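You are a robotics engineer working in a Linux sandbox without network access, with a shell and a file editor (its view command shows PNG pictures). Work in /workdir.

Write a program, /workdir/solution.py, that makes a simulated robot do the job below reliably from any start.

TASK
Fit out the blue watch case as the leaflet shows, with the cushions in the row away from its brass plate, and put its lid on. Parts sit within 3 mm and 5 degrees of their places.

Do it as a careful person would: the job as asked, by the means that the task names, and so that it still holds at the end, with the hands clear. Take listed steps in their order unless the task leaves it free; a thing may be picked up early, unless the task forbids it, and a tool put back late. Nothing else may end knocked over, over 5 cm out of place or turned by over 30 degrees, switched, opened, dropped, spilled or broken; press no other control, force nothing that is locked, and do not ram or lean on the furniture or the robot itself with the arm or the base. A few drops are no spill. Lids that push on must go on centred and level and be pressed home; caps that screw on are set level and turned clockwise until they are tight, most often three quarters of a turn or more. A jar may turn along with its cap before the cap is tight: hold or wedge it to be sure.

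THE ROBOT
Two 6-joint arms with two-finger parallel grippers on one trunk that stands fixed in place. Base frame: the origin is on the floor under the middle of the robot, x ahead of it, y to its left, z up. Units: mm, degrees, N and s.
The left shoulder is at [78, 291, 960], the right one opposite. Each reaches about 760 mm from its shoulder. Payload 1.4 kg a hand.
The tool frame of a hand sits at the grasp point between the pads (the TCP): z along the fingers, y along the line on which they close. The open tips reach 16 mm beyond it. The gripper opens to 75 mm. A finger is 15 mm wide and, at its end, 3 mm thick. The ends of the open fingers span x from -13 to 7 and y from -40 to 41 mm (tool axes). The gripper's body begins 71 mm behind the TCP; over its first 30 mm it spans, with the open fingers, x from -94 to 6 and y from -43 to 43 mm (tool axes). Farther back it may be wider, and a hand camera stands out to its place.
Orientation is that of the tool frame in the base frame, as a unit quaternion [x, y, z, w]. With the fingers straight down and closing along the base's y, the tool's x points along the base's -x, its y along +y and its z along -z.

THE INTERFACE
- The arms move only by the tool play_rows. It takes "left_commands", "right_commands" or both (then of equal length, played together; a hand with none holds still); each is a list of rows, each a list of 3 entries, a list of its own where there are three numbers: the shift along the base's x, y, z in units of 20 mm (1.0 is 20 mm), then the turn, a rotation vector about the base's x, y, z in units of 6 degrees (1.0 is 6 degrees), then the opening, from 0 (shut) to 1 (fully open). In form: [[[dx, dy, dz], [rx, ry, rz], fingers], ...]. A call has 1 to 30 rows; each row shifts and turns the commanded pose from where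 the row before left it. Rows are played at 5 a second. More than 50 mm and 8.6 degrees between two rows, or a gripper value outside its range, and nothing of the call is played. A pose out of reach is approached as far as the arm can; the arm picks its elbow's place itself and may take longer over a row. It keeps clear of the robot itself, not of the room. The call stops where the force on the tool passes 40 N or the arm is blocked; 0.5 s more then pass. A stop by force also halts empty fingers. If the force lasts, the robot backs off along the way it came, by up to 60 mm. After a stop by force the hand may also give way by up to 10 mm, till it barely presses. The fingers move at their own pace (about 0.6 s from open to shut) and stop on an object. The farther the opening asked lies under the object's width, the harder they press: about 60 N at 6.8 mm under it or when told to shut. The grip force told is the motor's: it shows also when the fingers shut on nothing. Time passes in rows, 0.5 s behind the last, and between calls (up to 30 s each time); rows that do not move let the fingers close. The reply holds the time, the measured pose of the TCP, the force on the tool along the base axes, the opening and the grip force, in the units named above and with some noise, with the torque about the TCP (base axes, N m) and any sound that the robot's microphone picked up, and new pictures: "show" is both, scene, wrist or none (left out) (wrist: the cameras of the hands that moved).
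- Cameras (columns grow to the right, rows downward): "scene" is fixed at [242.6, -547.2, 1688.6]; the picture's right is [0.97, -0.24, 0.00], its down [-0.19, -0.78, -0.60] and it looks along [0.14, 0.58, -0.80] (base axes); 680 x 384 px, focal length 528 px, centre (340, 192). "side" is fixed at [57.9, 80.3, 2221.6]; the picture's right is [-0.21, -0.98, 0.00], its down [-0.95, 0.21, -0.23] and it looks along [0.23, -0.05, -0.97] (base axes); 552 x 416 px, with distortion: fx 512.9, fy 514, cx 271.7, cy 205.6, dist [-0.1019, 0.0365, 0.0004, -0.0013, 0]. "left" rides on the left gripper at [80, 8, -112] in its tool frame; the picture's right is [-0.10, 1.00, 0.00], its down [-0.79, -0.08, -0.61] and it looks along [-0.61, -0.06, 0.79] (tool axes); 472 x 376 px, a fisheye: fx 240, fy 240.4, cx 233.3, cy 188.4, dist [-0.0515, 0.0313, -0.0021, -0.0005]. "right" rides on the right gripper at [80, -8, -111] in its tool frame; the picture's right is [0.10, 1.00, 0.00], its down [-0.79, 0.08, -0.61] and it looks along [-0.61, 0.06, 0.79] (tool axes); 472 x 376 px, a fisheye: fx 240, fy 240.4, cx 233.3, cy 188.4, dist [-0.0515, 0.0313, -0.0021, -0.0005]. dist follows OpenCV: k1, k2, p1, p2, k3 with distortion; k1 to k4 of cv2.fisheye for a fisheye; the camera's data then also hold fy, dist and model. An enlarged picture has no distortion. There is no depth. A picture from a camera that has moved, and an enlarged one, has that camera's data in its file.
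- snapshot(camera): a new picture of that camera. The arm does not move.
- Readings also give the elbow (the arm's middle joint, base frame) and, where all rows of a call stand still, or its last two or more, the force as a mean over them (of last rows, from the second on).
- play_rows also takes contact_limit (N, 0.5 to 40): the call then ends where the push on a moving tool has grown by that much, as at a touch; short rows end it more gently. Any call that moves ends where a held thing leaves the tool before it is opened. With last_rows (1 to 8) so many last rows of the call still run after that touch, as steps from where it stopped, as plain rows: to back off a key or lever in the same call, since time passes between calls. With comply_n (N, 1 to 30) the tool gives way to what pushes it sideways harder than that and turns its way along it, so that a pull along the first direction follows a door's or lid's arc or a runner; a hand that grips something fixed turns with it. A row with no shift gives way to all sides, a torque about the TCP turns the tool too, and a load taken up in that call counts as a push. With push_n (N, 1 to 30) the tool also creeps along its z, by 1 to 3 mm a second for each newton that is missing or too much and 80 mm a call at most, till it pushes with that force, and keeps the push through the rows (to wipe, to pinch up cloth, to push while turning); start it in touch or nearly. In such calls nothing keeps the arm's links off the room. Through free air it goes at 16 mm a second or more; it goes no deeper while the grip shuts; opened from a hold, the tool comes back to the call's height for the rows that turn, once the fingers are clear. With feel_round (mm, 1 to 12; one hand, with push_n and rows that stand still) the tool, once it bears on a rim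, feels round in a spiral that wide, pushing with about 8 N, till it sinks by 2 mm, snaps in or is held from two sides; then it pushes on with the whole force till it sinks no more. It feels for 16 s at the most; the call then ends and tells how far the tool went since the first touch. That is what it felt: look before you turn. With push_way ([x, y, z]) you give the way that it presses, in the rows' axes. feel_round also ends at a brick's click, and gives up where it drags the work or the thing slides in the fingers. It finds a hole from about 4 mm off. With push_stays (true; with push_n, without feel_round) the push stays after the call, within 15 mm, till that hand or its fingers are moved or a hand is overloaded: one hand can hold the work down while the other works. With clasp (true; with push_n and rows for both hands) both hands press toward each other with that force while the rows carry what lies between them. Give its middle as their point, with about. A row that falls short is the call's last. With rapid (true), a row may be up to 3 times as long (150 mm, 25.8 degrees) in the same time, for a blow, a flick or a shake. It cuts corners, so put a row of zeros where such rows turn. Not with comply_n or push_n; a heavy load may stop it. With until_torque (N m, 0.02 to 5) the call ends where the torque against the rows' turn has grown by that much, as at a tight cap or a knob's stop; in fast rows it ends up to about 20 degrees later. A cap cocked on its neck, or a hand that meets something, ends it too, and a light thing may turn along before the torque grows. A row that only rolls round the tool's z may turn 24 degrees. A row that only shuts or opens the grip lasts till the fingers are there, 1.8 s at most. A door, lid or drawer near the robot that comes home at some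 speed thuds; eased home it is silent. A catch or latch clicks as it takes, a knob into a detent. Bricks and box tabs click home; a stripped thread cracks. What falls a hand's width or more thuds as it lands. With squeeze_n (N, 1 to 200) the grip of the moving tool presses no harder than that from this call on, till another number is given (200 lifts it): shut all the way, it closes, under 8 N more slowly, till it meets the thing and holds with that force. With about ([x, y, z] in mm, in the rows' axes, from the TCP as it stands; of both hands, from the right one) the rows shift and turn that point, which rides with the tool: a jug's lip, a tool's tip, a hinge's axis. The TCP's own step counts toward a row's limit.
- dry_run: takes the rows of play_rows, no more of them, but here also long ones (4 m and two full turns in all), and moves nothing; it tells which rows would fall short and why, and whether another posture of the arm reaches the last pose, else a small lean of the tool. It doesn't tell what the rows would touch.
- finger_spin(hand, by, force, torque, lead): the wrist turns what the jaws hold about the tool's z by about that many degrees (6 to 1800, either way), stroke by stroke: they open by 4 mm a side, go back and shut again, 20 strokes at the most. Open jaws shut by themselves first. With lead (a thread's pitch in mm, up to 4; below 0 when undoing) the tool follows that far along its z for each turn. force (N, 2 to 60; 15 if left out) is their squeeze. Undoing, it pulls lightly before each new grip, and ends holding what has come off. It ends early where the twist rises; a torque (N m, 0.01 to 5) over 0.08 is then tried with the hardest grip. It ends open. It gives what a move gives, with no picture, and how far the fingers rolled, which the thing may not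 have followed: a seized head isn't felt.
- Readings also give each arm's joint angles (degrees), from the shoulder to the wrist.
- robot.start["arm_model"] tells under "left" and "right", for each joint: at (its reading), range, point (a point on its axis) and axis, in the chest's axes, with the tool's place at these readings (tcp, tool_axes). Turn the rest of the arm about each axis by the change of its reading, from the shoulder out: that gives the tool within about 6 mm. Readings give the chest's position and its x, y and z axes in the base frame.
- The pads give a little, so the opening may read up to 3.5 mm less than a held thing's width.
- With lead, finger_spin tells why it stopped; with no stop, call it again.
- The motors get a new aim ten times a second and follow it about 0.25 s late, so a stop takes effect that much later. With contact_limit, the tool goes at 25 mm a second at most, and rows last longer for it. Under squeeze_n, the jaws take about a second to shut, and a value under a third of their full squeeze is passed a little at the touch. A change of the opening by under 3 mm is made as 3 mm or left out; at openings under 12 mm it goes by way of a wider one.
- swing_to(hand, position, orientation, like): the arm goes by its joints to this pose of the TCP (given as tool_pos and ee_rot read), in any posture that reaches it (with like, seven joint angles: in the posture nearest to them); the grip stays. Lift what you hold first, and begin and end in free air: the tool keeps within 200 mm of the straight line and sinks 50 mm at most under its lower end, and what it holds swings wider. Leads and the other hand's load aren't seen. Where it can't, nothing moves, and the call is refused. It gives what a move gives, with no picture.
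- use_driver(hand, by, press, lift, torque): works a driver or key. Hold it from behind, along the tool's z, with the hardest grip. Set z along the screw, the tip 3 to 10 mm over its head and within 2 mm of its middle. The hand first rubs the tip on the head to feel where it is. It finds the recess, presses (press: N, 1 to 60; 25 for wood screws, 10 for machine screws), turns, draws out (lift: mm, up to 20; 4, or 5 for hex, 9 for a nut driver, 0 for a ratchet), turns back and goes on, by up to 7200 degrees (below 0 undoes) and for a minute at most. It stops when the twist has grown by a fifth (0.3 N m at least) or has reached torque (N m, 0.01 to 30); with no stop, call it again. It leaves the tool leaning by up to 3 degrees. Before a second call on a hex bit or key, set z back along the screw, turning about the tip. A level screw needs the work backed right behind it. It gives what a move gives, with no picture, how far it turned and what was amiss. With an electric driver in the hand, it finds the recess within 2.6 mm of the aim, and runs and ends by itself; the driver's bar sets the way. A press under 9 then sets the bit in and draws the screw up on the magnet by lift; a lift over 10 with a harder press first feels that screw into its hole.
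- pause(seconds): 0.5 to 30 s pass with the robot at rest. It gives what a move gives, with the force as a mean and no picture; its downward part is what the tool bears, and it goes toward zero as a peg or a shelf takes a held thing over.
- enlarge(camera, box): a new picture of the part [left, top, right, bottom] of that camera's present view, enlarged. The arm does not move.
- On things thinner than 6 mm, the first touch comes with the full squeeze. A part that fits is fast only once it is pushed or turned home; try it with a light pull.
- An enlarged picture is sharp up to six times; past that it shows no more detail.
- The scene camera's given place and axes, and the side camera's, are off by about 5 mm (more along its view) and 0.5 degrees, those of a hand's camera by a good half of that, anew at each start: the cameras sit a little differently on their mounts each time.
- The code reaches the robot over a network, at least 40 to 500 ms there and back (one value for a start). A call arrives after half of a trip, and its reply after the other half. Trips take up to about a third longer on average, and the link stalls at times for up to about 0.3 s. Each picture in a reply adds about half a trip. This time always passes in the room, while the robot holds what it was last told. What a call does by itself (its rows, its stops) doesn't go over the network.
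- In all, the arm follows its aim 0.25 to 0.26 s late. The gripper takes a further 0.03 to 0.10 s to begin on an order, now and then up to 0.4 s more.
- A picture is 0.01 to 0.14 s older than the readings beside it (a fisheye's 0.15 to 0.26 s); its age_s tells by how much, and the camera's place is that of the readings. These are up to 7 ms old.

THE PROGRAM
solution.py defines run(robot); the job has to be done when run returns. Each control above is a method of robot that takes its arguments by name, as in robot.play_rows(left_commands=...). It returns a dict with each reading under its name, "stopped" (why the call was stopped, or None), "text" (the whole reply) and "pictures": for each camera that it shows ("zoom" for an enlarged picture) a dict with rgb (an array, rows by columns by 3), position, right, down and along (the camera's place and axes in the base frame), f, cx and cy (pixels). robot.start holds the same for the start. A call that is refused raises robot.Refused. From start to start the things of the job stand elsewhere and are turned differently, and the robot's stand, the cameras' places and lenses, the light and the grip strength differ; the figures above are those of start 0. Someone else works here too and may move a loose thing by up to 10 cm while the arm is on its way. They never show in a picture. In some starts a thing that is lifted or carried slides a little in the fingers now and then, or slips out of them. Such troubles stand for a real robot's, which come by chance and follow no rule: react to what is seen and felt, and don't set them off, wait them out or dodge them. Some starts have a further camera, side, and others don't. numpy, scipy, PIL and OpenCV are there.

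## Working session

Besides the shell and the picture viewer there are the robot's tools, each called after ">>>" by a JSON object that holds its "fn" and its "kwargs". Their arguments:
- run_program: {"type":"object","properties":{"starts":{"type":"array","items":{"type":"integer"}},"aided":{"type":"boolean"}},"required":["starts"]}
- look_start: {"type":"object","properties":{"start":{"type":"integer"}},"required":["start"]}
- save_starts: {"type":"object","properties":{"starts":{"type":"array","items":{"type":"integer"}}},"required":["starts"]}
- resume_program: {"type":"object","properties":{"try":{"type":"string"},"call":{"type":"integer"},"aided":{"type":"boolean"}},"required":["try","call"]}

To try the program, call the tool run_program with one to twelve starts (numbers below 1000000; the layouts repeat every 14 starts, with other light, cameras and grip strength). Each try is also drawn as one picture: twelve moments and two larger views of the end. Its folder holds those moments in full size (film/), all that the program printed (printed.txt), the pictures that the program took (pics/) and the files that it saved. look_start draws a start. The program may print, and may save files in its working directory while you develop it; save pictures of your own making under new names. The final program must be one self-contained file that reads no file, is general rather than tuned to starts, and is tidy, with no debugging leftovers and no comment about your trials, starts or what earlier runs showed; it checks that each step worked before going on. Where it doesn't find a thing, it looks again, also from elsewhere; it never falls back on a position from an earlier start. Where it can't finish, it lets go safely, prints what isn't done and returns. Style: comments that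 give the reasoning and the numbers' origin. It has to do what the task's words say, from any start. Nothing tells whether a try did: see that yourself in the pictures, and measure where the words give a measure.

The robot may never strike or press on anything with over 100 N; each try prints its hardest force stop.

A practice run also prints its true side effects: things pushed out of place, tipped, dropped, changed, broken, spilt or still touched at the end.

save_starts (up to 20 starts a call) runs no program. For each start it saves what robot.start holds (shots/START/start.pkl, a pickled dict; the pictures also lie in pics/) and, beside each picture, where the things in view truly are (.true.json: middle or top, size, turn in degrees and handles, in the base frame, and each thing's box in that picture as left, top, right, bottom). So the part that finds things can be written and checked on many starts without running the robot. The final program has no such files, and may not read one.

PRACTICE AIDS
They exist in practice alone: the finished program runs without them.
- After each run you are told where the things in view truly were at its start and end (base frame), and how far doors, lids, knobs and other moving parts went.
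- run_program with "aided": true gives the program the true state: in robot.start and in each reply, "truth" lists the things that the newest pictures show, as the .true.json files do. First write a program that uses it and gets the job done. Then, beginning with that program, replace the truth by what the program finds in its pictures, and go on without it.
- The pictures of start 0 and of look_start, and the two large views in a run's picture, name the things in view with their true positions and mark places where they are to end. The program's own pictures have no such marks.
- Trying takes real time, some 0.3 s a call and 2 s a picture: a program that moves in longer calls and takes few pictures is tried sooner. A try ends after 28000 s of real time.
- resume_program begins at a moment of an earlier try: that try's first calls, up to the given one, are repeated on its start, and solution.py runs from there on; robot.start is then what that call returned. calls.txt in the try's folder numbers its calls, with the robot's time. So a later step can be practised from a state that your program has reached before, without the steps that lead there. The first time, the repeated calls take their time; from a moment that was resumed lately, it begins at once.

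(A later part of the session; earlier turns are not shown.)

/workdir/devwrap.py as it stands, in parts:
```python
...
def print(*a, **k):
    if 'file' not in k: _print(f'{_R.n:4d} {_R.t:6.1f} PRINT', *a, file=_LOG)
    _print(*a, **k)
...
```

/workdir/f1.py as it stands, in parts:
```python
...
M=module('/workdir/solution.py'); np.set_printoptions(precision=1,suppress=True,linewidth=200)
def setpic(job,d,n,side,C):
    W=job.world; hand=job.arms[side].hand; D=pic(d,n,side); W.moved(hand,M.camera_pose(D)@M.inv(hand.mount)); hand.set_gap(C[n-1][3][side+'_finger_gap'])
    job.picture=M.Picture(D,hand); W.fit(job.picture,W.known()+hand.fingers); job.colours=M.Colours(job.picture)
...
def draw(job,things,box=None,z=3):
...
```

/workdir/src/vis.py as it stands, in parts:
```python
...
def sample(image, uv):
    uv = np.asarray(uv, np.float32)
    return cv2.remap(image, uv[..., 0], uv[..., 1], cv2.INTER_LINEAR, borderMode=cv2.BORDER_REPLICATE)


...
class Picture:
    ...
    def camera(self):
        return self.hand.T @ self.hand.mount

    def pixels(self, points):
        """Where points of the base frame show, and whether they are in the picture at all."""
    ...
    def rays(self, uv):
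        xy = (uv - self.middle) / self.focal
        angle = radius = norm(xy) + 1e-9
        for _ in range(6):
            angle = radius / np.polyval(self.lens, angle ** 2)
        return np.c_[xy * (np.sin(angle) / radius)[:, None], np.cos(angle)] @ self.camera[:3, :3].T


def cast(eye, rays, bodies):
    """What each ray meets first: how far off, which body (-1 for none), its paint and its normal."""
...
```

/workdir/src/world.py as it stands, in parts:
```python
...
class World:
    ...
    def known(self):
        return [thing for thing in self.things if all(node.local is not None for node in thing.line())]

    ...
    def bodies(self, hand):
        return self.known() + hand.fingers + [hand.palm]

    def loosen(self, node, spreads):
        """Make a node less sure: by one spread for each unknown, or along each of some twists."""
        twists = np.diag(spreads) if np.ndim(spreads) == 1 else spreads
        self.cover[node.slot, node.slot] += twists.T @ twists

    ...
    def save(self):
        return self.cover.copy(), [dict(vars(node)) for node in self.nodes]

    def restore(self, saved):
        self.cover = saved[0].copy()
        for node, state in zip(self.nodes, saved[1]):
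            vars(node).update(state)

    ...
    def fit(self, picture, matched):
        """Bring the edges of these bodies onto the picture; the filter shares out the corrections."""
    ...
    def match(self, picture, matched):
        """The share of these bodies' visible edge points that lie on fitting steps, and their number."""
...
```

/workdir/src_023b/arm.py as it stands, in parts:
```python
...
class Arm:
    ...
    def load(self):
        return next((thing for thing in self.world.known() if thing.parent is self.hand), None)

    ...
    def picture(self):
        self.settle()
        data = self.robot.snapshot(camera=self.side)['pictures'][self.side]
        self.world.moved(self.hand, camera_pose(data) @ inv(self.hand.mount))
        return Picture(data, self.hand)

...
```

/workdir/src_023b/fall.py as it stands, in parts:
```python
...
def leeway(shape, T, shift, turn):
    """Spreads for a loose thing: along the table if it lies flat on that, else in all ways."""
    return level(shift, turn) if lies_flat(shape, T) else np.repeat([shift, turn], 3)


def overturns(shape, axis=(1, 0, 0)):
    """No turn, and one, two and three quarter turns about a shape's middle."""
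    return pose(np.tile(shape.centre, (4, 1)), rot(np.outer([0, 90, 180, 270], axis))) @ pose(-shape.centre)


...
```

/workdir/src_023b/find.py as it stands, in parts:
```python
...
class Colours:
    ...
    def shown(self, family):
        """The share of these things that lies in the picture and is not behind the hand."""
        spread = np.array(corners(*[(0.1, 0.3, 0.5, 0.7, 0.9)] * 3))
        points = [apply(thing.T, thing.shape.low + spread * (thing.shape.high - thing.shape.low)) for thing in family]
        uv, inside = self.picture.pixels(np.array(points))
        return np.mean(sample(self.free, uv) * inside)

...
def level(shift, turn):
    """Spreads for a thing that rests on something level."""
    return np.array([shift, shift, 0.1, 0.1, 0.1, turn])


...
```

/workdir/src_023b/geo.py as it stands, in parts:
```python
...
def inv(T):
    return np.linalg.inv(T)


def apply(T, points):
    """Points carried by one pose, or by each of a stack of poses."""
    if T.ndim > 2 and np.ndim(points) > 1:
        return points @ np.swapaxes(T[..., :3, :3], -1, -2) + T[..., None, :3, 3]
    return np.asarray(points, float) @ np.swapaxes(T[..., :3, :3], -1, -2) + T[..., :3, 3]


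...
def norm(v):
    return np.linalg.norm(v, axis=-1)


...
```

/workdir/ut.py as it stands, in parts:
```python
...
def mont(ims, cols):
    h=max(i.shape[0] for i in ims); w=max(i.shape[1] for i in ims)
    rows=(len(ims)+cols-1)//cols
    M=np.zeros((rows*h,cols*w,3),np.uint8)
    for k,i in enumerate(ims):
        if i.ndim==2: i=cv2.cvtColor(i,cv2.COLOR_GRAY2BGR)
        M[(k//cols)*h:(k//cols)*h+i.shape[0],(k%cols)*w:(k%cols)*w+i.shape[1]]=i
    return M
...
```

```bash
cd /workdir && cat ut.py && ls runs/025_start13/o00[6-9]* && python3 ut.py v/a.png 3 0.55 runs/025_start13/o0082.jpg runs/025_start13/o0087.jpg runs/025_start13/o0091.jpg runs/025_start13/o0096.jpg runs/025_start10/o0372.jpg runs/025_start10/o0396.jpg
```

```text
import numpy as np, cv2
def mont(ims, cols):
    h=max(i.shape[0] for i in ims); w=max(i.shape[1] for i in ims)
    rows=(len(ims)+cols-1)//cols
    M=np.zeros((rows*h,cols*w,3),np.uint8)
    for k,i in enumerate(ims):
        if i.ndim==2: i=cv2.cvtColor(i,cv2.COLOR_GRAY2BGR)
        M[(k//cols)*h:(k//cols)*h+i.shape[0],(k%cols)*w:(k%cols)*w+i.shape[1]]=i
    return M
if __name__=='__main__':
    import sys
    out,cols,scale=sys.argv[1],int(sys.argv[2]),float(sys.argv[3])
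    ims=[]
    for f in sys.argv[4:]:
        im=cv2.resize(cv2.imread(f),None,fx=scale,fy=scale,interpolation=cv2.INTER_CUBIC if scale>1 else cv2.INTER_AREA)
        cv2.putText(im,f.split('/')[-1][:-4],(3,14),0,0.5,(0,255,255),1)
        ims.append(im)
    cv2.imwrite(out,mont(ims,cols))
runs/025_start13/o0061.jpg
runs/025_start13/o0064.jpg
runs/025_start13/o0071.jpg
runs/025_start13/o0074.jpg
runs/025_start13/o0077.jpg
runs/025_start13/o0082.jpg
runs/025_start13/o0087.jpg
runs/025_start13/o0091.jpg
runs/025_start13/o0096.jpg
```

View /workdir/v/a.png

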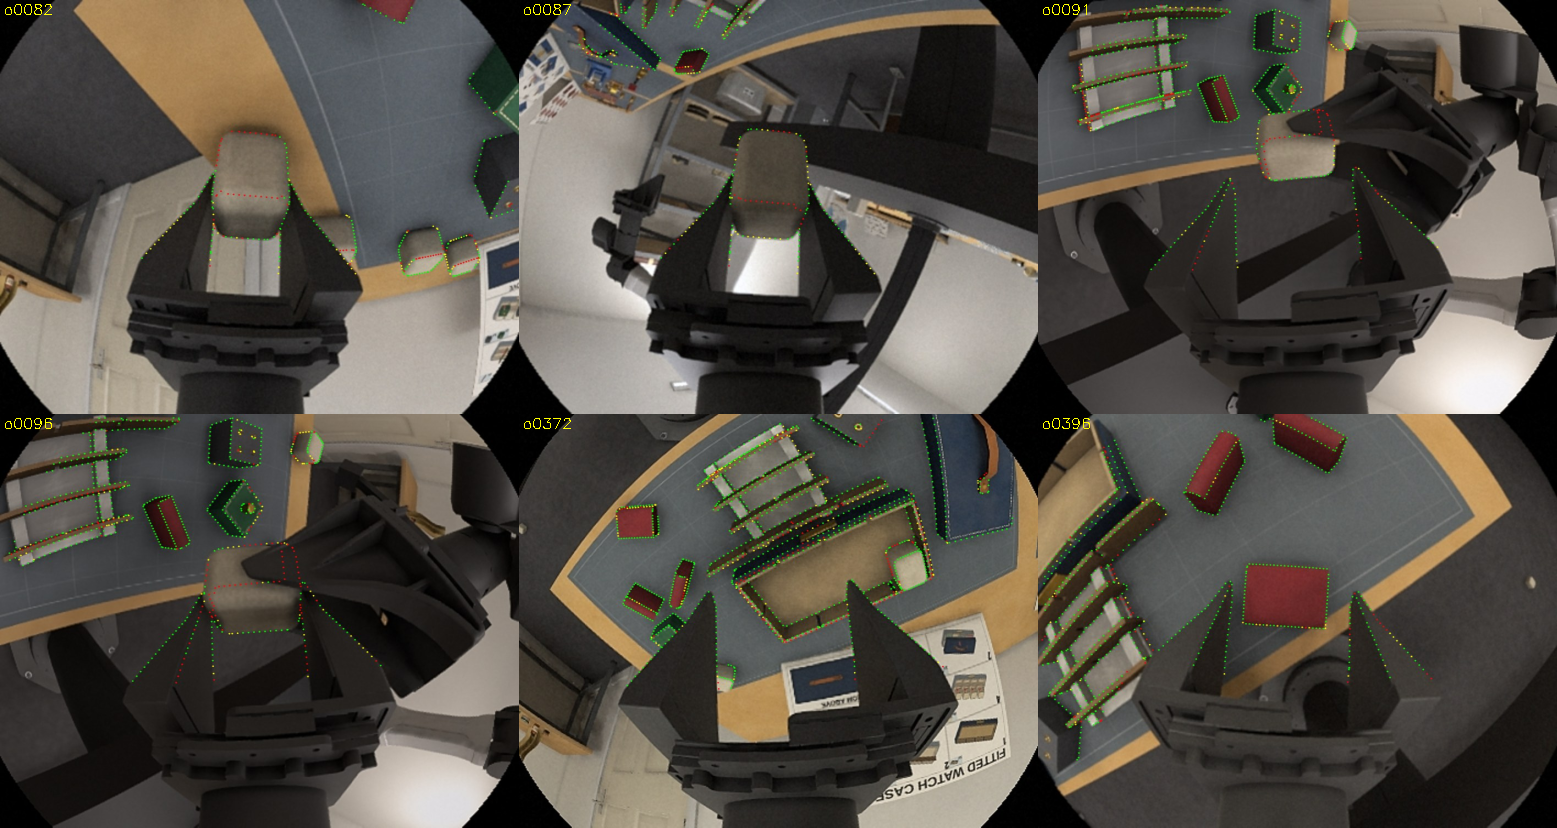

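```bash
cd /workdir && for d in runs/01[5-9]_* runs/020_* runs/021_* runs/024_*; do echo "$d $(grep -c . $d/calls.txt) $(grep PRINT $d/dbg.txt | sed -e 's/  */ /g' | cut -d' ' -f2,5- | cut -c1-60 | grep -v 'fitted out' | grep -E 'slip|moved|miss' | tr '\n' '|' | cut -c1-330)"; done
```

```text
runs/015_start2 181 
runs/015_start4 150 
runs/015_start5 192 
runs/015_start9 188 
runs/016_start0 145 
runs/016_start4 145 
runs/017_start2 761 
runs/017_start4 789 
runs/017_start5 664 
runs/017_start9 742 
runs/018_start1 341 
runs/018_start11 263 
runs/018_start3 211 
runs/018_start6 311 
runs/019_start1 1498 280 Setback: the cushion has been moved.|791 Setback: the case has been moved.|864 Setback: the case has been moved.|946 Setback: the case has been moved.|2159.3 the case has been moved.|2432.4 the case has been moved.|2712.4 the case has been moved.|
runs/019_start11 1014 933 The coffer has slipped out of the hand.|
runs/019_start3 1370 908 Setback: the case has been moved.|
runs/019_start6 3290 2006.4 the case has been moved.|3172.1 the case has been moved.|3358.3 the case has been moved.|3939.1 the case has been moved.|4119.2 the case has been moved.|4301.1 the case has been moved.|4480.5 the case has been moved.|4792.1 the case has been moved.|5562.3 the grip on the cushion missed.|5672.2 the grip on the cushion miss
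runs/020_start0 755 490 The roll has slipped out of the hand.|
runs/020_start11 865 430 The cushion has slipped out of the hand.|
runs/020_start2 785 243 Setback: the cushion has been moved.|
runs/020_start7 702 26 Setback: the case has been moved.|
runs/021_start15 821 444 Setback: the cushion has been moved.|
runs/021_start17 1100 245 The cushion has slipped out of the hand.|713 The lid has slipped out of the hand.|
runs/021_start20 824 
runs/021_start22 871 
runs/024_start18 745 362 Setback: the cushion has been moved.|
runs/024_start19 1317 388 Setback: the cushion has been moved.|838 Setback: the case has been moved.|2386.3 lid has slipped out of the hand.|
runs/024_start23 746 
runs/024_start24 768 
runs/024_start26 840 488 The roll has slipped out of the hand.|
runs/024_start27 702 
runs/024_start29 793 
runs/024_start31 796 
```

```bash
cd /workdir && cat f1.py f4.py | cut -c1-240; cat src/vis.py
```

```text
"""Offline: fallen-thing search on recorded pictures. scenes() yields (name, job, kinds)."""
import sys,pickle,glob,time,cv2,numpy as np
from replay import module
from inhand import pic, load
from ut import mont
M=module('/workdir/solution.py'); np.set_printoptions(precision=1,suppress=True,linewidth=200)
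def setpic(job,d,n,side,C):
    W=job.world; hand=job.arms[side].hand; D=pic(d,n,side); W.moved(hand,M.camera_pose(D)@M.inv(hand.mount)); hand.set_gap(C[n-1][3][side+'_finger_gap'])
    job.picture=M.Picture(D,hand); W.fit(job.picture,W.known()+hand.fingers); job.colours=M.Colours(job.picture)
def views(run,ck,last,forget=()):
    d='/workdir/runs/'+run; C={c[0]:c for c in pickle.load(open(d+'/calls.pkl','rb'))}
    for n in range(ck,last+1):
        if n in C and C[n][1]=='snapshot':
            job=load(M,d,ck)
            for t in job.world.things:
                if t.local is not None and (isinstance(t.parent,M.Hand) or getattr(t,'dropped',0) or t.kind in forget): job.world.forget(t)
            setpic(job,d,n,C[n][2]['camera'],C); yield n,job
def draw(job,things,box=None,z=3):
    P,W=job.picture,job.world; im=cv2.resize(P.rgb[...,::-1].astype(np.uint8),None,fx=z,fy=z,interpolation=cv2.INTER_CUBIC)
    L=M.Lines(P,W.bodies(P.hand),things)
    if len(L.uv):
        L.scan(3); pl,w=L.nearest(np.zeros(len(L.uv)),1.5)
        for uv,p,ww in zip(L.uv,pl,w): cv2.circle(im,tuple(np.rint(((uv+.5)*z-.5)*16).astype(int)),16,(0,255,0) if ww>.25 and abs(p)<1.2 else (0,0,255),-1,cv2.LINE_AA,4)
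    c=np.clip(P.pixels(M.apply(things[0].T,things[0].shape.centre))[0],box,P.size-box).astype(int)*z
    return im[c[1]-box*z:c[1]+box*z,c[0]-box*z:c[0]+box*z].copy()
"""Offline: search on survey pictures, then the flip test on the hover picture. f4.py RUN CK kind shots.. hover"""
from f1 import *
import copy,os
def test(run,ck,kind,ns,hover):
    d='/workdir/runs/'+run; C={c[0]:c for c in pickle.load(open(d+'/calls.pkl','rb'))}; job=load(M,d,ck); W=job.world; sh=[]
    for t in W.things:
        if isinstance(t.parent,M.Hand): W.forget(t)
    th=[t for t in job.missing() if t.kind==kind][0]
    for n in ns:
        setpic(job,d,n,C[n][2]['camera'],C); job.picture.hand=copy.deepcopy(job.picture.hand); sh.append(job.colours)
    t0=time.time(); M.find_fallen(W,sh,th); print(run,kind,'found',th.local is not None and (M.apply(th.T,th.shape.centre),th.T[2,:3]),round(time.time()-t0,1))
    if th.local is None: return
    for n in hover:
      for flip in (0,2):
        sv=W.save(); th.local=th.local@M.overturns(th.shape)[flip]; setpic(job,d,n,C[n][2]['camera'],C); a=W.match(job.picture,[th])
        M.dbg=lambda *a:print('     ',a[0],np.round(a[2:],2).tolist()) if a[0]=='overturn' else None; T0=th.T; job.overturn(th); print('      flipped',M.norm(M.twist_to(T0,th.T))>20)
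        print('   ',n,'flip',flip,np.round(a,2).tolist()); W.restore(sv)
if __name__=='__main__':
    test('023_start9',94,'long divider',(101,104),(107,112))
    test('023_start9',208,'short divider',(215,218),(221,227))
    test('023_start4',30,'long divider',(36,39),(51,57))
    test('023_start5',63,'long divider',(70,73),(77,82))
from shapes import *
# ------------------------------------------------------------------------------------------------
# Seeing: the edges of the shapes are matched to colour steps in a hand camera's picture
# ------------------------------------------------------------------------------------------------

# Colours are compared as logarithms, so that exposure and colour cast drop out of a step. The
# features are brightness and two hues; hue counts for more, as shadows change brightness.
TO_FEATURES = np.array([[1 / 3, 1 / 3, 1 / 3], [1.2, 0, -1.2], [-1.0, 2.0, -1.0]], np.float32).T
LIT = 0.3       # faces whose normal points up by more than this count as level
DARK = 12.0     # added before the logarithm, or the grain would swamp the hue of dark pixels


def features(rgb):
    return np.log(np.asarray(rgb, np.float32) + DARK) @ TO_FEATURES


def expected_colour(paint, normals):
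    """The light comes from above: upright faces are less than half as bright as level ones."""
    shade = np.where(normals[:, 2] > LIT, 1.0, 0.46)
    return features(np.array(list(COLOURS.values()))[paint] * shade[:, None])


def sample(image, uv):
    uv = np.asarray(uv, np.float32)
    return cv2.remap(image, uv[..., 0], uv[..., 1], cv2.INTER_LINEAR, borderMode=cv2.BORDER_REPLICATE)


def camera_pose(data):
    axes = np.array([data['right'], data['down'], data['along']]).T
    return pose(data['position'], Rotation.from_matrix(axes).as_matrix())


class Picture:
    """A fisheye picture, and the hand whose camera took it."""

    def __init__(self, data, hand):
        self.hand = hand
        self.rgb = np.asarray(data['rgb'], np.float32)
        self.size = np.array(self.rgb.shape[1::-1])
        self.focal = np.array([data['f'], data['fy']])
        self.middle = np.array([data['cx'], data['cy']]) - 0.5      # counted from the first pixel's middle
        self.lens = np.r_[data['dist'][::-1], 1]

    @property
    def camera(self):
        return self.hand.T @ self.hand.mount

    def pixels(self, points):
        """Where points of the base frame show, and whether they are in the picture at all."""
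        local = apply(inv(self.camera), points)
        off = norm(local[..., :2]) + 1e-9
        angle = np.arctan2(off, local[..., 2])
        uv = self.middle + self.focal * local[..., :2] * (angle * np.polyval(self.lens, angle ** 2) / off)[..., None]
        in_circle = angle < 1.0     # the lens's image circle ends at about 60 degrees
        return uv, in_circle & (uv > 3).all(-1) & (uv < self.size - 4).all(-1)

    def rays(self, uv):
        xy = (uv - self.middle) / self.focal
        angle = radius = norm(xy) + 1e-9
        for _ in range(6):
            angle = radius / np.polyval(self.lens, angle ** 2)
        return np.c_[xy * (np.sin(angle) / radius)[:, None], np.cos(angle)] @ self.camera[:3, :3].T


def cast(eye, rays, bodies):
    """What each ray meets first: how far off, which body (-1 for none), its paint and its normal."""
    depth = (TABLE_Z + MAT - 0.01 - eye[2]) / np.minimum(rays[:, 2], -1e-3)
    owner, paint, normal = np.full(len(rays), -1), np.zeros(len(rays), int), np.tile(UP, (len(rays), 1))
    for index, body in enumerate(bodies):
        T = body.T
        origin, ways = apply(inv(T), eye), rays @ T[:3, :3]
        for solid in body.shape.solids:
            to = solid.centre - origin
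            tangent = to @ to - solid.radius ** 2
            near = np.flatnonzero(ways @ to > (np.sqrt(tangent) if tangent > 0 else -np.inf))
            if not len(near):
                continue
            rate = ways[near] @ solid.planes[:, :3].T
            t = -(solid.planes[:, :3] @ origin + solid.planes[:, 3]) / np.where(abs(rate) < 1e-9, 1e-9, rate)
            entries = np.where(rate <= -1e-9, t, -np.inf)
            enter, leave = entries.max(1), np.where(rate > -1e-9, t, np.inf).min(1)
            hit = (enter < leave) & (enter > 0) & (enter < depth[near])
            found = near[hit]
            depth[found], owner[found], paint[found] = enter[hit], index, solid.paint
            normal[found] = solid.planes[entries[hit].argmax(1), :3] @ T[:3, :3].T
    return depth, owner, paint, normal


def edge_points(picture, body):
    """Points on those edges of a body that could show, with their directions and how crisp they are."""
    edges, T = body.shape.edges, body.T
    eye = apply(inv(T), picture.camera[:3, 3])
    facing = np.einsum('ekj,ej->ek', edges[:, 2:], eye - edges[:, 0]) > 0
    outline = facing[:, 0] != facing[:, 1]
    crease = dot(edges[:, 2], edges[:, 3]) < 0.75
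    lit = edges[:, 2:] @ T[2, :3] > LIT         # on a rounded face the light fades about here
    chosen = outline | facing.all(1) & (crease | (lit[:, 0] != lit[:, 1]))
    a, b = edges[chosen, 0], edges[chosen, 1]
    length = np.arccos(np.clip(dot(unit(a - eye), unit(b - eye)), -1, 1)) * picture.focal[0]
    ends = np.cumsum(length)
    at = np.arange(1.0, ends[-1], np.clip(ends[-1] / 80, 2.5, 5))       # every few pixels
    which = np.searchsorted(ends, at)
    X = b[which] + ((ends[which] - at) / length[which])[:, None] * (a - b)[which]
    return apply(T, X), unit(b - a)[which] @ T[:3, :3].T, np.where(outline | crease, 1, 0.3)[chosen][which]


class Lines:
    """Short search lines across the visible edges of the matched bodies."""

    def __init__(self, picture, bodies, matched):
        self.picture = picture
        parts = [edge_points(picture, body) for body in matched]
        owner = np.repeat([bodies.index(body) for body in matched], [len(part[0]) for part in parts])
        X, way, crisp = map(np.concatenate, zip(*parts))
        X[:, 2] = np.where(abs(X[:, 2] - TABLE_Z) < MAT, TABLE_Z + MAT, X[:, 2])
        uv, inside = picture.pixels(X)
        owner, X, way, crisp, uv = (each[inside] for each in (owner, X, way, crisp, uv))
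        slope = np.stack([picture.pixels(X + 0.05 * axis)[0] - uv for axis in np.eye(3)], 2) / 0.05
        along = unit(np.einsum('nij,nj->ni', slope, way))
        across = along[:, ::-1] * [1, -1]

        # Five rays for each point: is it hidden, what lies on its two sides, is another edge close by?
        eye, offsets = picture.camera[:3, 3], np.array([-2.4, -0.4, 0, 0.4, 2.4])
        spots = uv[:, None] + offsets[:, None] * across[:, None]
        rays = picture.rays(spots.reshape(-1, 2))
        depth, met, paint, normal = cast(eye, rays, bodies)
        off_table = ((depth > 700) | (eye[0] + rays[:, 0] * depth < TABLE_FRONT)).reshape(-1, 5)
        depth, met = depth.reshape(-1, 5), met.reshape(-1, 5)
        colour = expected_colour(paint, normal).reshape(-1, 5, 3)
        own = norm(colour[:, 3] - colour[:, 1])
        other = norm(colour[:, 0] - colour[:, 1]) + norm(colour[:, 4] - colour[:, 3])
        keep = ((depth[:, 2] > norm(X - eye) - 0.4) & (met[:, [1, 3]] == owner[:, None]).any(1)
                & (own > 0.12) & (norm(colour[:, 4] - colour[:, 0]) > 0.12))
        self.owner, self.X, self.uv = owner[keep], X[keep], uv[keep]
        self.along, self.across = along[keep], across[keep]
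        self.colour, self.bare = colour[keep][:, [0, 4]], met[keep][:, [0, 4]] < 0
        self.afar = self.bare & off_table[keep][:, [0, 4]]
        self.gradient = np.einsum('ni,nij->nj', across, slope)[keep]
        self.clean = (crisp * np.minimum(own / 0.5, 1) / (1 + (2.0 * other / (own + 0.1)) ** 2))[keep]

    def jacobian(self, T):
        """Pixels across each edge for a twist of its points about the origin of T."""
        return np.c_[self.gradient, np.cross(self.X - T[:3, 3], self.gradient) * np.pi / 180]

    def scan(self, reach):
        """Score each pixel along the lines: does the colour step there as it should at that edge?"""
        self.reach = int(reach) + 2
        steps = np.arange(-self.reach - 3, self.reach + 4.0)
        spots = self.uv[:, None] + steps[:, None] * self.across[:, None]
        rgb = np.mean([sample(self.picture.rgb, spots + k * self.along[:, None]) for k in (-1.6, -0.8, 0, 0.8, 1.6)], 0)
        step = gaussian_filter1d(features(rgb), 1.0, axis=1, order=1)[:, 3:-3] * 3.3
        size = norm(step)
        self.score = np.zeros(size.shape)
        # What no shape covers is one of these.
        for ground, where in (('mat', self.bare), ('wood', self.bare), ('paper', self.bare), ('floor', self.afar)):
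            sides = np.where(where[..., None], features(COLOURS[ground]), self.colour)
            wanted = sides[:, 1] - sides[:, 0]
            along = np.maximum(dot(step, unit(wanted)[:, None]), 0)
            full = np.clip(0.45 * norm(wanted), 0.12, 0.4)[:, None]
            self.score = np.maximum(self.score, along / (size + 0.02) * np.minimum(along / full, 1))
        # A step's place is taken from the plain pixel values, in which the blur is symmetric.
        # Where only the hue should step, shadows would mislead, so the hue alone counts.
        wanted = self.colour[:, 1] - self.colour[:, 0]
        hue = dot(gaussian_filter1d(features(rgb)[..., 1:], 1.0, axis=1, order=1), wanted[:, None, 1:])
        by_hue = (abs(wanted[:, :1]) < 0.2) & (norm(wanted[:, 1:])[:, None] > 0.25)
        plain = np.where(by_hue, abs(hue) * 100, norm(gaussian_filter1d(rgb, 0.8, axis=1, order=1)))
        left, mid, right = plain[:, 2:-4], plain[:, 3:-3], plain[:, 4:-2]
        self.peak = (mid > left) & (mid >= right)
        self.place = steps[3:-3] + np.clip(0.5 * (left - right) / np.minimum(left - 2 * mid + right, -1e-6), -0.5, 0.5)

    def nearest(self, shift, spread):
        """For each line the best step near the given shift: its place and its score."""
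        worth = self.peak * self.score * np.exp(-0.5 * ((self.place - shift[:, None]) / spread) ** 2)
        best, rows = worth.argmax(1), np.arange(len(worth))
        return self.place[rows, best], self.score[rows, best] * (worth[rows, best] > 0.02)

    def search(self, J, rng):
        """The unknowns (of unit spread) that put most edges on steps, by sampling ever more narrowly."""
        some = rng.permutation(len(J))[:300]
        score, J = self.score[some], J[some]
        mean = best = np.zeros(J.shape[1])
        cover, starts = np.eye(J.shape[1]) * 1.5, np.arange(len(J)) * score.shape[1]
        for _ in range(6):
            width = np.sqrt(np.mean(dot(J @ cover, J)))
            soft = gaussian_filter1d(score, np.clip(0.2 * width, 0.6, 3.0), axis=1, mode='constant')
            soft[:, [0, -1]] = 0
            soft /= max(np.percentile(soft.max(1), 80), 1e-3)
            trial = np.vstack([best, rng.multivariate_normal(mean, cover, 200 * J.shape[1])])
            index = np.clip(np.rint(trial @ J.T).astype(int) + self.reach, 0, score.shape[1] - 1)
            merit = soft.ravel()[index + starts].mean(1) - 0.004 * dot(trial, trial)
            elite = trial[np.argsort(-merit)[:25]]
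            best, mean = elite[0], elite[:12].mean(0)
            cover = 1.3 * np.cov(elite.T) + 0.03 * cover
        return best
```

```bash
cd /workdir && for r in 025_start4 025_start9 025_start10 025_start13 020_start0 024_start26 022_start4 022_start5 022_start10 022_start13; do echo "== $r: $(ls runs/$r | grep ^ck | tr -d 'a-z.' | tr '\n' ' ')"; grep -E 'search roll|MOVE roll|overturn roll' runs/$r/dbg.txt | sed -e 's/  */ /g' | cut -d' ' -f2,4- | cut -c1-70 | tr '\n' '|' | cut -c1-900; echo; done; cat inhand.py | head -20 | cut -c1-200
```

```text
== 025_start4: 0000 0061 0078 0108 0144 0159 0214 0229 0287 0302 0332 0376 0391 0422 
144 === MOVE roll left lean 20 seat 8 cost 1.01 from [303.9 67.5 739.8|170 === MOVE roll left lean 20 seat 8 cost 1.01 from [307.7 -19.8 740.|

== 025_start9: 0000 0037 0053 0097 0129 0145 0173 0191 0232 0248 0253 0257 0261 0265 0269 0273 0334 0385 0437 0453 0482 0527 0542 0574 
129 === MOVE roll right lean 10 seat None cost 3.83 from [ 371.8 -186.|155 search roll 2 8 0.98 [ 458.6 -337. 749. ] [10. 0. 0.]|155 === MOVE roll right lean 40 seat None cost 18.52 from [ 479.1 -335|158 overturn roll 31.0 0.0|173 === MOVE roll right lean 10 seat None cost 3.35 from [ 437.1 -107.|191 === MOVE roll left lean 20 seat 8 cost 1.01 from [325.2 -32.8 740.|

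== 025_start10: 0000 0034 0050 0109 0171 0247 0302 0347 0396 0445 0493 0541 0587 0636 0683 0731 0779 
285 === MOVE roll left lean 10 seat 8 cost 0.76 from [322.4 -67.8 740.|312 search roll 2 0 0|316 search roll 3 0 0|319 search roll 4 8 0.0 [312.5 -35.9 770.6] [0.5 4.8 8.7]|322 search roll 4 12 0.76 [313. -42.1 764.9] [0.7 5. 8.7]|325 overturn roll 32.0 16.71|329 overturn roll 0.0 0.0|335 overturn roll 37.96 40.65|341 overturn roll 19.61 17.67|344 overturn roll 10.05 17.16|344 === MOVE roll right lean 110 seat None cost 16.25 from [328.7 -64.|347 overturn roll 20.0 51.28|366 overturn roll 43.47 36.38|369 overturn roll 45.54 42.77|372 overturn roll 44.09 50.48|376 overturn roll 30.06 42.5|383 overturn roll 41.47 49.88|390 overturn roll 31.67 31.96|393 overturn roll 24.66 21.7|393 === MOVE roll right lean 54 seat None cost 9.09 from [330.5 -64.4 |396 overturn roll 64.4 77.0|415 overturn roll 20.23 38.36|418 overturn roll 43.97 29.16|422 overturn roll 51.0 52.6|426 overturn roll 56.0 43.5|4

== 025_start13: 0000 0034 0051 0064 0097 0182 0246 0325 0402 0482 0540 0613 0668 0746 0827 0882 
110 search roll 2 13 0.97 [399.2 -88.5 749. ] [10. -0. -0.]|113 overturn roll 48.2 56.73|117 overturn roll 29.48 48.7|121 overturn roll 17.83 24.76|129 overturn roll 38.82 34.29|133 overturn roll 23.43 41.51|148 === MOVE roll right lean 80 seat None cost 14.47 from [389.2 -71.4|152 overturn roll 53.2 27.93|162 === MOVE roll left lean 0 seat None cost 4.47 from [362.8 23.8 909|651 === MOVE roll left lean 20 seat 8 cost 1.01 from [350. 283.6 740.6|678 search roll 2 8 0.0 [365.4 239.7 749. ] [-10. -0. 0.]|681 search roll 3 8 0.0 [364.7 236.7 749. ] [10. 0. -0.]|684 search roll 4 13 1.0 [364.7 236.8 749. ] [-10. -0. -0.]|687 overturn roll 35.2 10.0|690 overturn roll 56.08 48.7|695 overturn roll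 51.7 25.0|701 overturn roll 35.6 13.0|707 overturn roll 32.3 8.0|710 === MOVE roll left lean 80 seat None cost 15.39 from [369.8 257.2 |714 overturn roll 65.46 26.75|724 === MOVE roll right lean 0 sea

== 020_start0: 0000 0079 0124 0171 0235 0270 0304 0324 0360 0380 0414 0433 0476 0487 0517 0564 0583 0619 0661 0710 
414 === MOVE roll right lean 10 seat None cost 3.08 from [ 482.1 -122.|433 === MOVE roll left lean 10 seat 8 cost 0.79 from [410.4 -36.8 740.|476 === MOVE roll right lean 10 seat None cost 2.93 from [ 366.9 -214.|497 === MOVE roll right lean 10 seat None cost 2.98 from [ 363.8 -212.|517 === MOVE roll left lean 10 seat 9 cost 0.59 from [306.3 -70.9 740.|564 === MOVE roll right lean 10 seat None cost 4.6 from [ 535.5 -222.2|583 === MOVE roll left lean 10 seat 10 cost 2.15 from [422.2 -19.5 740|

== 024_start26: 0000 0036 0095 0141 0187 0246 0266 0302 0322 0358 0378 0415 0435 0468 0486 0553 0580 0630 0660 0707 0747 0794 
468 === MOVE roll left lean 20 seat 8 cost 1.01 from [403.5 -76.9 740.|499 === MOVE roll left lean 20 seat 8 cost 1.01 from [397. -67.6 740. |553 === MOVE roll right lean 10 seat None cost 3.86 from [ 502.1 -213.|580 === MOVE roll left lean 28 seat 9 cost 1.53 from [459.6 -88. 740. |630 === MOVE roll right lean 10 seat None cost 5.22 from [ 467. -322.6|660 === MOVE roll left lean 20 seat 10 cost 2.63 from [402.1 -95. 740.|

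== 022_start4: 0321 0324 0328 0331 0334 0337 0342 0345 0349 
218 === MOVE roll left lean 10 seat None cost 0.01 from [303.4 66.1 74|249 === MOVE roll right lean 35 seat None cost 1.46 from [574.4 8.5 73|267 === MOVE roll right lean 42 seat None cost 2.12 from [586. -64.9 7|

== 022_start5: 
245 === MOVE roll right lean 10 seat None cost 0.01 from [ 396.9 -249.|

== 022_start10: 0180 

== 022_start13: 0365 0368 0372 0375 0378 0381 0385 0388 0391 
275 === MOVE roll left lean 10 seat None cost 0.01 from [347.1 284.8 7|308 === MOVE roll left lean 10 seat None cost 0.01 from [378.1 -47.3 7|324 === MOVE roll right lean 10 seat None cost 0.01 from [ 320.5 -238.|

"""Offline: re-estimates a recorded move from its checkpoint up to the first held views."""
import sys,re,pickle,glob,json,cv2,numpy as np
from replay import module
def moves(d,kind):
    out=[];ck=None
    for l in open(d+'/dbg.txt'):
        w=l.split()
        if 'checkpoint' in l: ck=int(w[0])
        if 'MOVE' in l: m=re.search(r'MOVE (.*) (left|right) lean (\d+)',l); cur=dict(ck=ck,n=int(w[0]),kind=m.group(1),side=m.group(2),lean=int(m.group(3)),at=np.array(l.split('from [')[1].split(']')
        if 'in hand' in l: cur['grip']=int(w[0])
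        if ' held [' in l: cur['held'].append(int(w[0]))
    return [m for m in out if m['kind']==kind and m['held'] and m['ck']==m['n']]
_P={}
def pic(d,n,side):
    if d not in _P:
        C=pickle.load(open(d+'/calls.pkl','rb'))
        _P[d]=dict(zip([c[0] for c in C if c[1]=='snapshot'],[f for f in sorted(glob.glob(d+'/pics/*.png'),key=lambda f:int(f.split('/')[-1].split('_')[0])) if '/000' not in f]))
    f=_P[d][n]; assert side in f; j=json.load(open(f[:-4]+'.json')); j['rgb']=cv2.imread(f)[...,::-1].copy(); return j
def load(M,d,ck):
    M._R=type('R',(),dict(n=0,t=0))()
```

```bash
cd /workdir && cat > f5.py <<'E'
"""Offline: which way round a lying roll is. Edge score and shading miss for both flips, in each picture."""
from f1 import *
def shading(job,thing):
    P,W=job.picture,job.world; bodies=W.bodies(P.hand)
    uv=P.pixels(M.apply(thing.T,thing.shape.points))[0]; lo,hi=np.clip([uv.min(0),uv.max(0)],0,P.size-1)
    uv=np.random.default_rng(0).uniform(lo,hi,(3000,2)); _,owner,_,normal=M.cast(P.camera[:3,3],P.rays(uv),bodies)
    own=owner==bodies.index(thing)
    if own.sum()<50: return np.nan
    rgb=M.sample(P.rgb,uv[None])[0][own]; A=np.c_[normal[own],np.ones(own.sum())]
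    res=rgb-A@np.linalg.lstsq(A,rgb,rcond=None)[0]
    return np.mean(M.norm(res))
def test(run,ck,first,last,ims):
    d='/workdir/runs/'+run; C={c[0]:c for c in pickle.load(open(d+'/calls.pkl','rb'))}
    job=load(M,d,ck); W=job.world
    for n in range(first,last+1):
        if n in C and C[n][1]=='snapshot':
            job=load(M,d,ck); W=job.world; th=[t for t in W.known() if t.kind=='roll' and t.fallen][0]
            for t in W.known():
                if t.parent is None: W.loosen(t,M.level(2,1))
            setpic(job,d,n,C[n][2]['camera'],C)
            if job.colours.shown([th])<0.5: continue
            sv=W.save(); out=[]
            for flip in (0,2):
                W.restore(sv); th.local=th.local@M.overturns(th.shape)[flip]; W.loosen(th,M.leeway(th.shape,th.T,1.5,2)); W.fit(job.picture,[th]); s,c=W.match(job.picture,[th])
                e=M.apply(M.inv(th.T),job.picture.camera[:3,3])-th.shape.centre
                out+=[(round(float(s),2),round(float(c))),round(float(shading(job,th)),2)]
                if flip==0: ee=e; ims.append(draw(job,[th],45,2)); cv2.putText(ims[-1],str(n),(3,14),0,0.5,(0,255,255),1)
            print(run,n,'eye',ee.round(),out,'edge',round(max(3*out[0][0]-2,0)*out[0][1]-max(3*out[2][0]-2,0)*out[2][1]),'shade %.2f'%np.log(out[3]/out[1]))
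if __name__=='__main__':
    ims=[]
    test('025_start10',396,329,445,ims)
    cv2.imwrite('v/a.png',mont(ims,8))
E
python3 f5.py
```

```text
025_start10 329 eye [307.   6.  27.] [(1.0, 44), 6.12, (1.0, 52), 4.87] edge -8 shade -0.23
025_start10 335 eye [333. 126.  34.] [(0.98, 66), 9.22, (0.98, 62), 7.68] edge 4 shade -0.18
025_start10 341 eye [312. 182.  53.] [(1.0, 44), 10.36, (1.0, 46), 8.82] edge -2 shade -0.16
025_start10 344 eye [328. 188. 141.] [(1.0, 29), 11.22, (0.99, 43), 9.05] edge -13 shade -0.21
025_start10 347 eye [168.   7.  74.] [(0.75, 55), 11.07, (1.0, 80), 8.51] edge -66 shade -0.26
025_start10 366 eye [ 333. -225. -220.] [(0.8, 54), 12.1, (0.98, 42), 10.64] edge -18 shade -0.13
025_start10 369 eye [ 317. -174. -221.] [(0.81, 59), 11.06, (1.0, 45), 10.13] edge -20 shade -0.09
025_start10 372 eye [ 303. -167. -106.] [(0.84, 71), 9.48, (1.0, 56), 8.93] edge -19 shade -0.06
025_start10 376 eye [307.   7.  26.] [(1.0, 46), 6.55, (1.0, 54), 5.15] edge -8 shade -0.24
025_start10 383 eye [335. 125.  34.] [(0.97, 66), 9.47, (0.99, 78), 7.9] edge -16 shade -0.18
025_start10 390 eye [314. 183.  56.] [(0.94, 43), 10.38, (0.98, 46), 8.82] edge -8 shade -0.16
025_start10 393 eye [329. 187. 139.] [(1.0, 29), 11.34, (1.0, 44), 9.06] edge -15 shade -0.22
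025_start10 396 eye [182.   1.  -5.] [(0.99, 80), 9.52, (0.98, 67), 7.71] edge 15 shade -0.21
025_start10 415 eye [ 333. -223. -225.] [(0.79, 53), 12.05, (0.97, 42), 10.59] edge -19 shade -0.13
025_start10 418 eye [ 317. -173. -221.] [(0.82, 60), 11.24, (1.0, 45), 10.37] edge -17 shade -0.08
025_start10 422 eye [ 304. -169. -107.] [(0.87, 71), 9.48, (0.98, 55), 9.09] edge -8 shade -0.04
025_start10 426 eye [309.   5.  25.] [(1.0, 46), 6.01, (1.0, 55), 4.8] edge -9 shade -0.22
025_start10 433 eye [335. 123.  35.] [(0.98, 66), 8.96, (0.98, 61), 7.38] edge 5 shade -0.19
025_start10 439 eye [312. 181.  56.] [(0.95, 44), 10.23, (0.97, 48), 9.01] edge -6 shade -0.13
025_start10 442 eye [326. 188. 140.] [(1.0, 30), 11.8, (1.0, 44), 9.68] edge -14 shade -0.20
025_start10 445 eye [188.  -0.  -5.] [(0.99, 80), 9.07, (1.0, 67), 7.53] edge 11 shade -0.19
```

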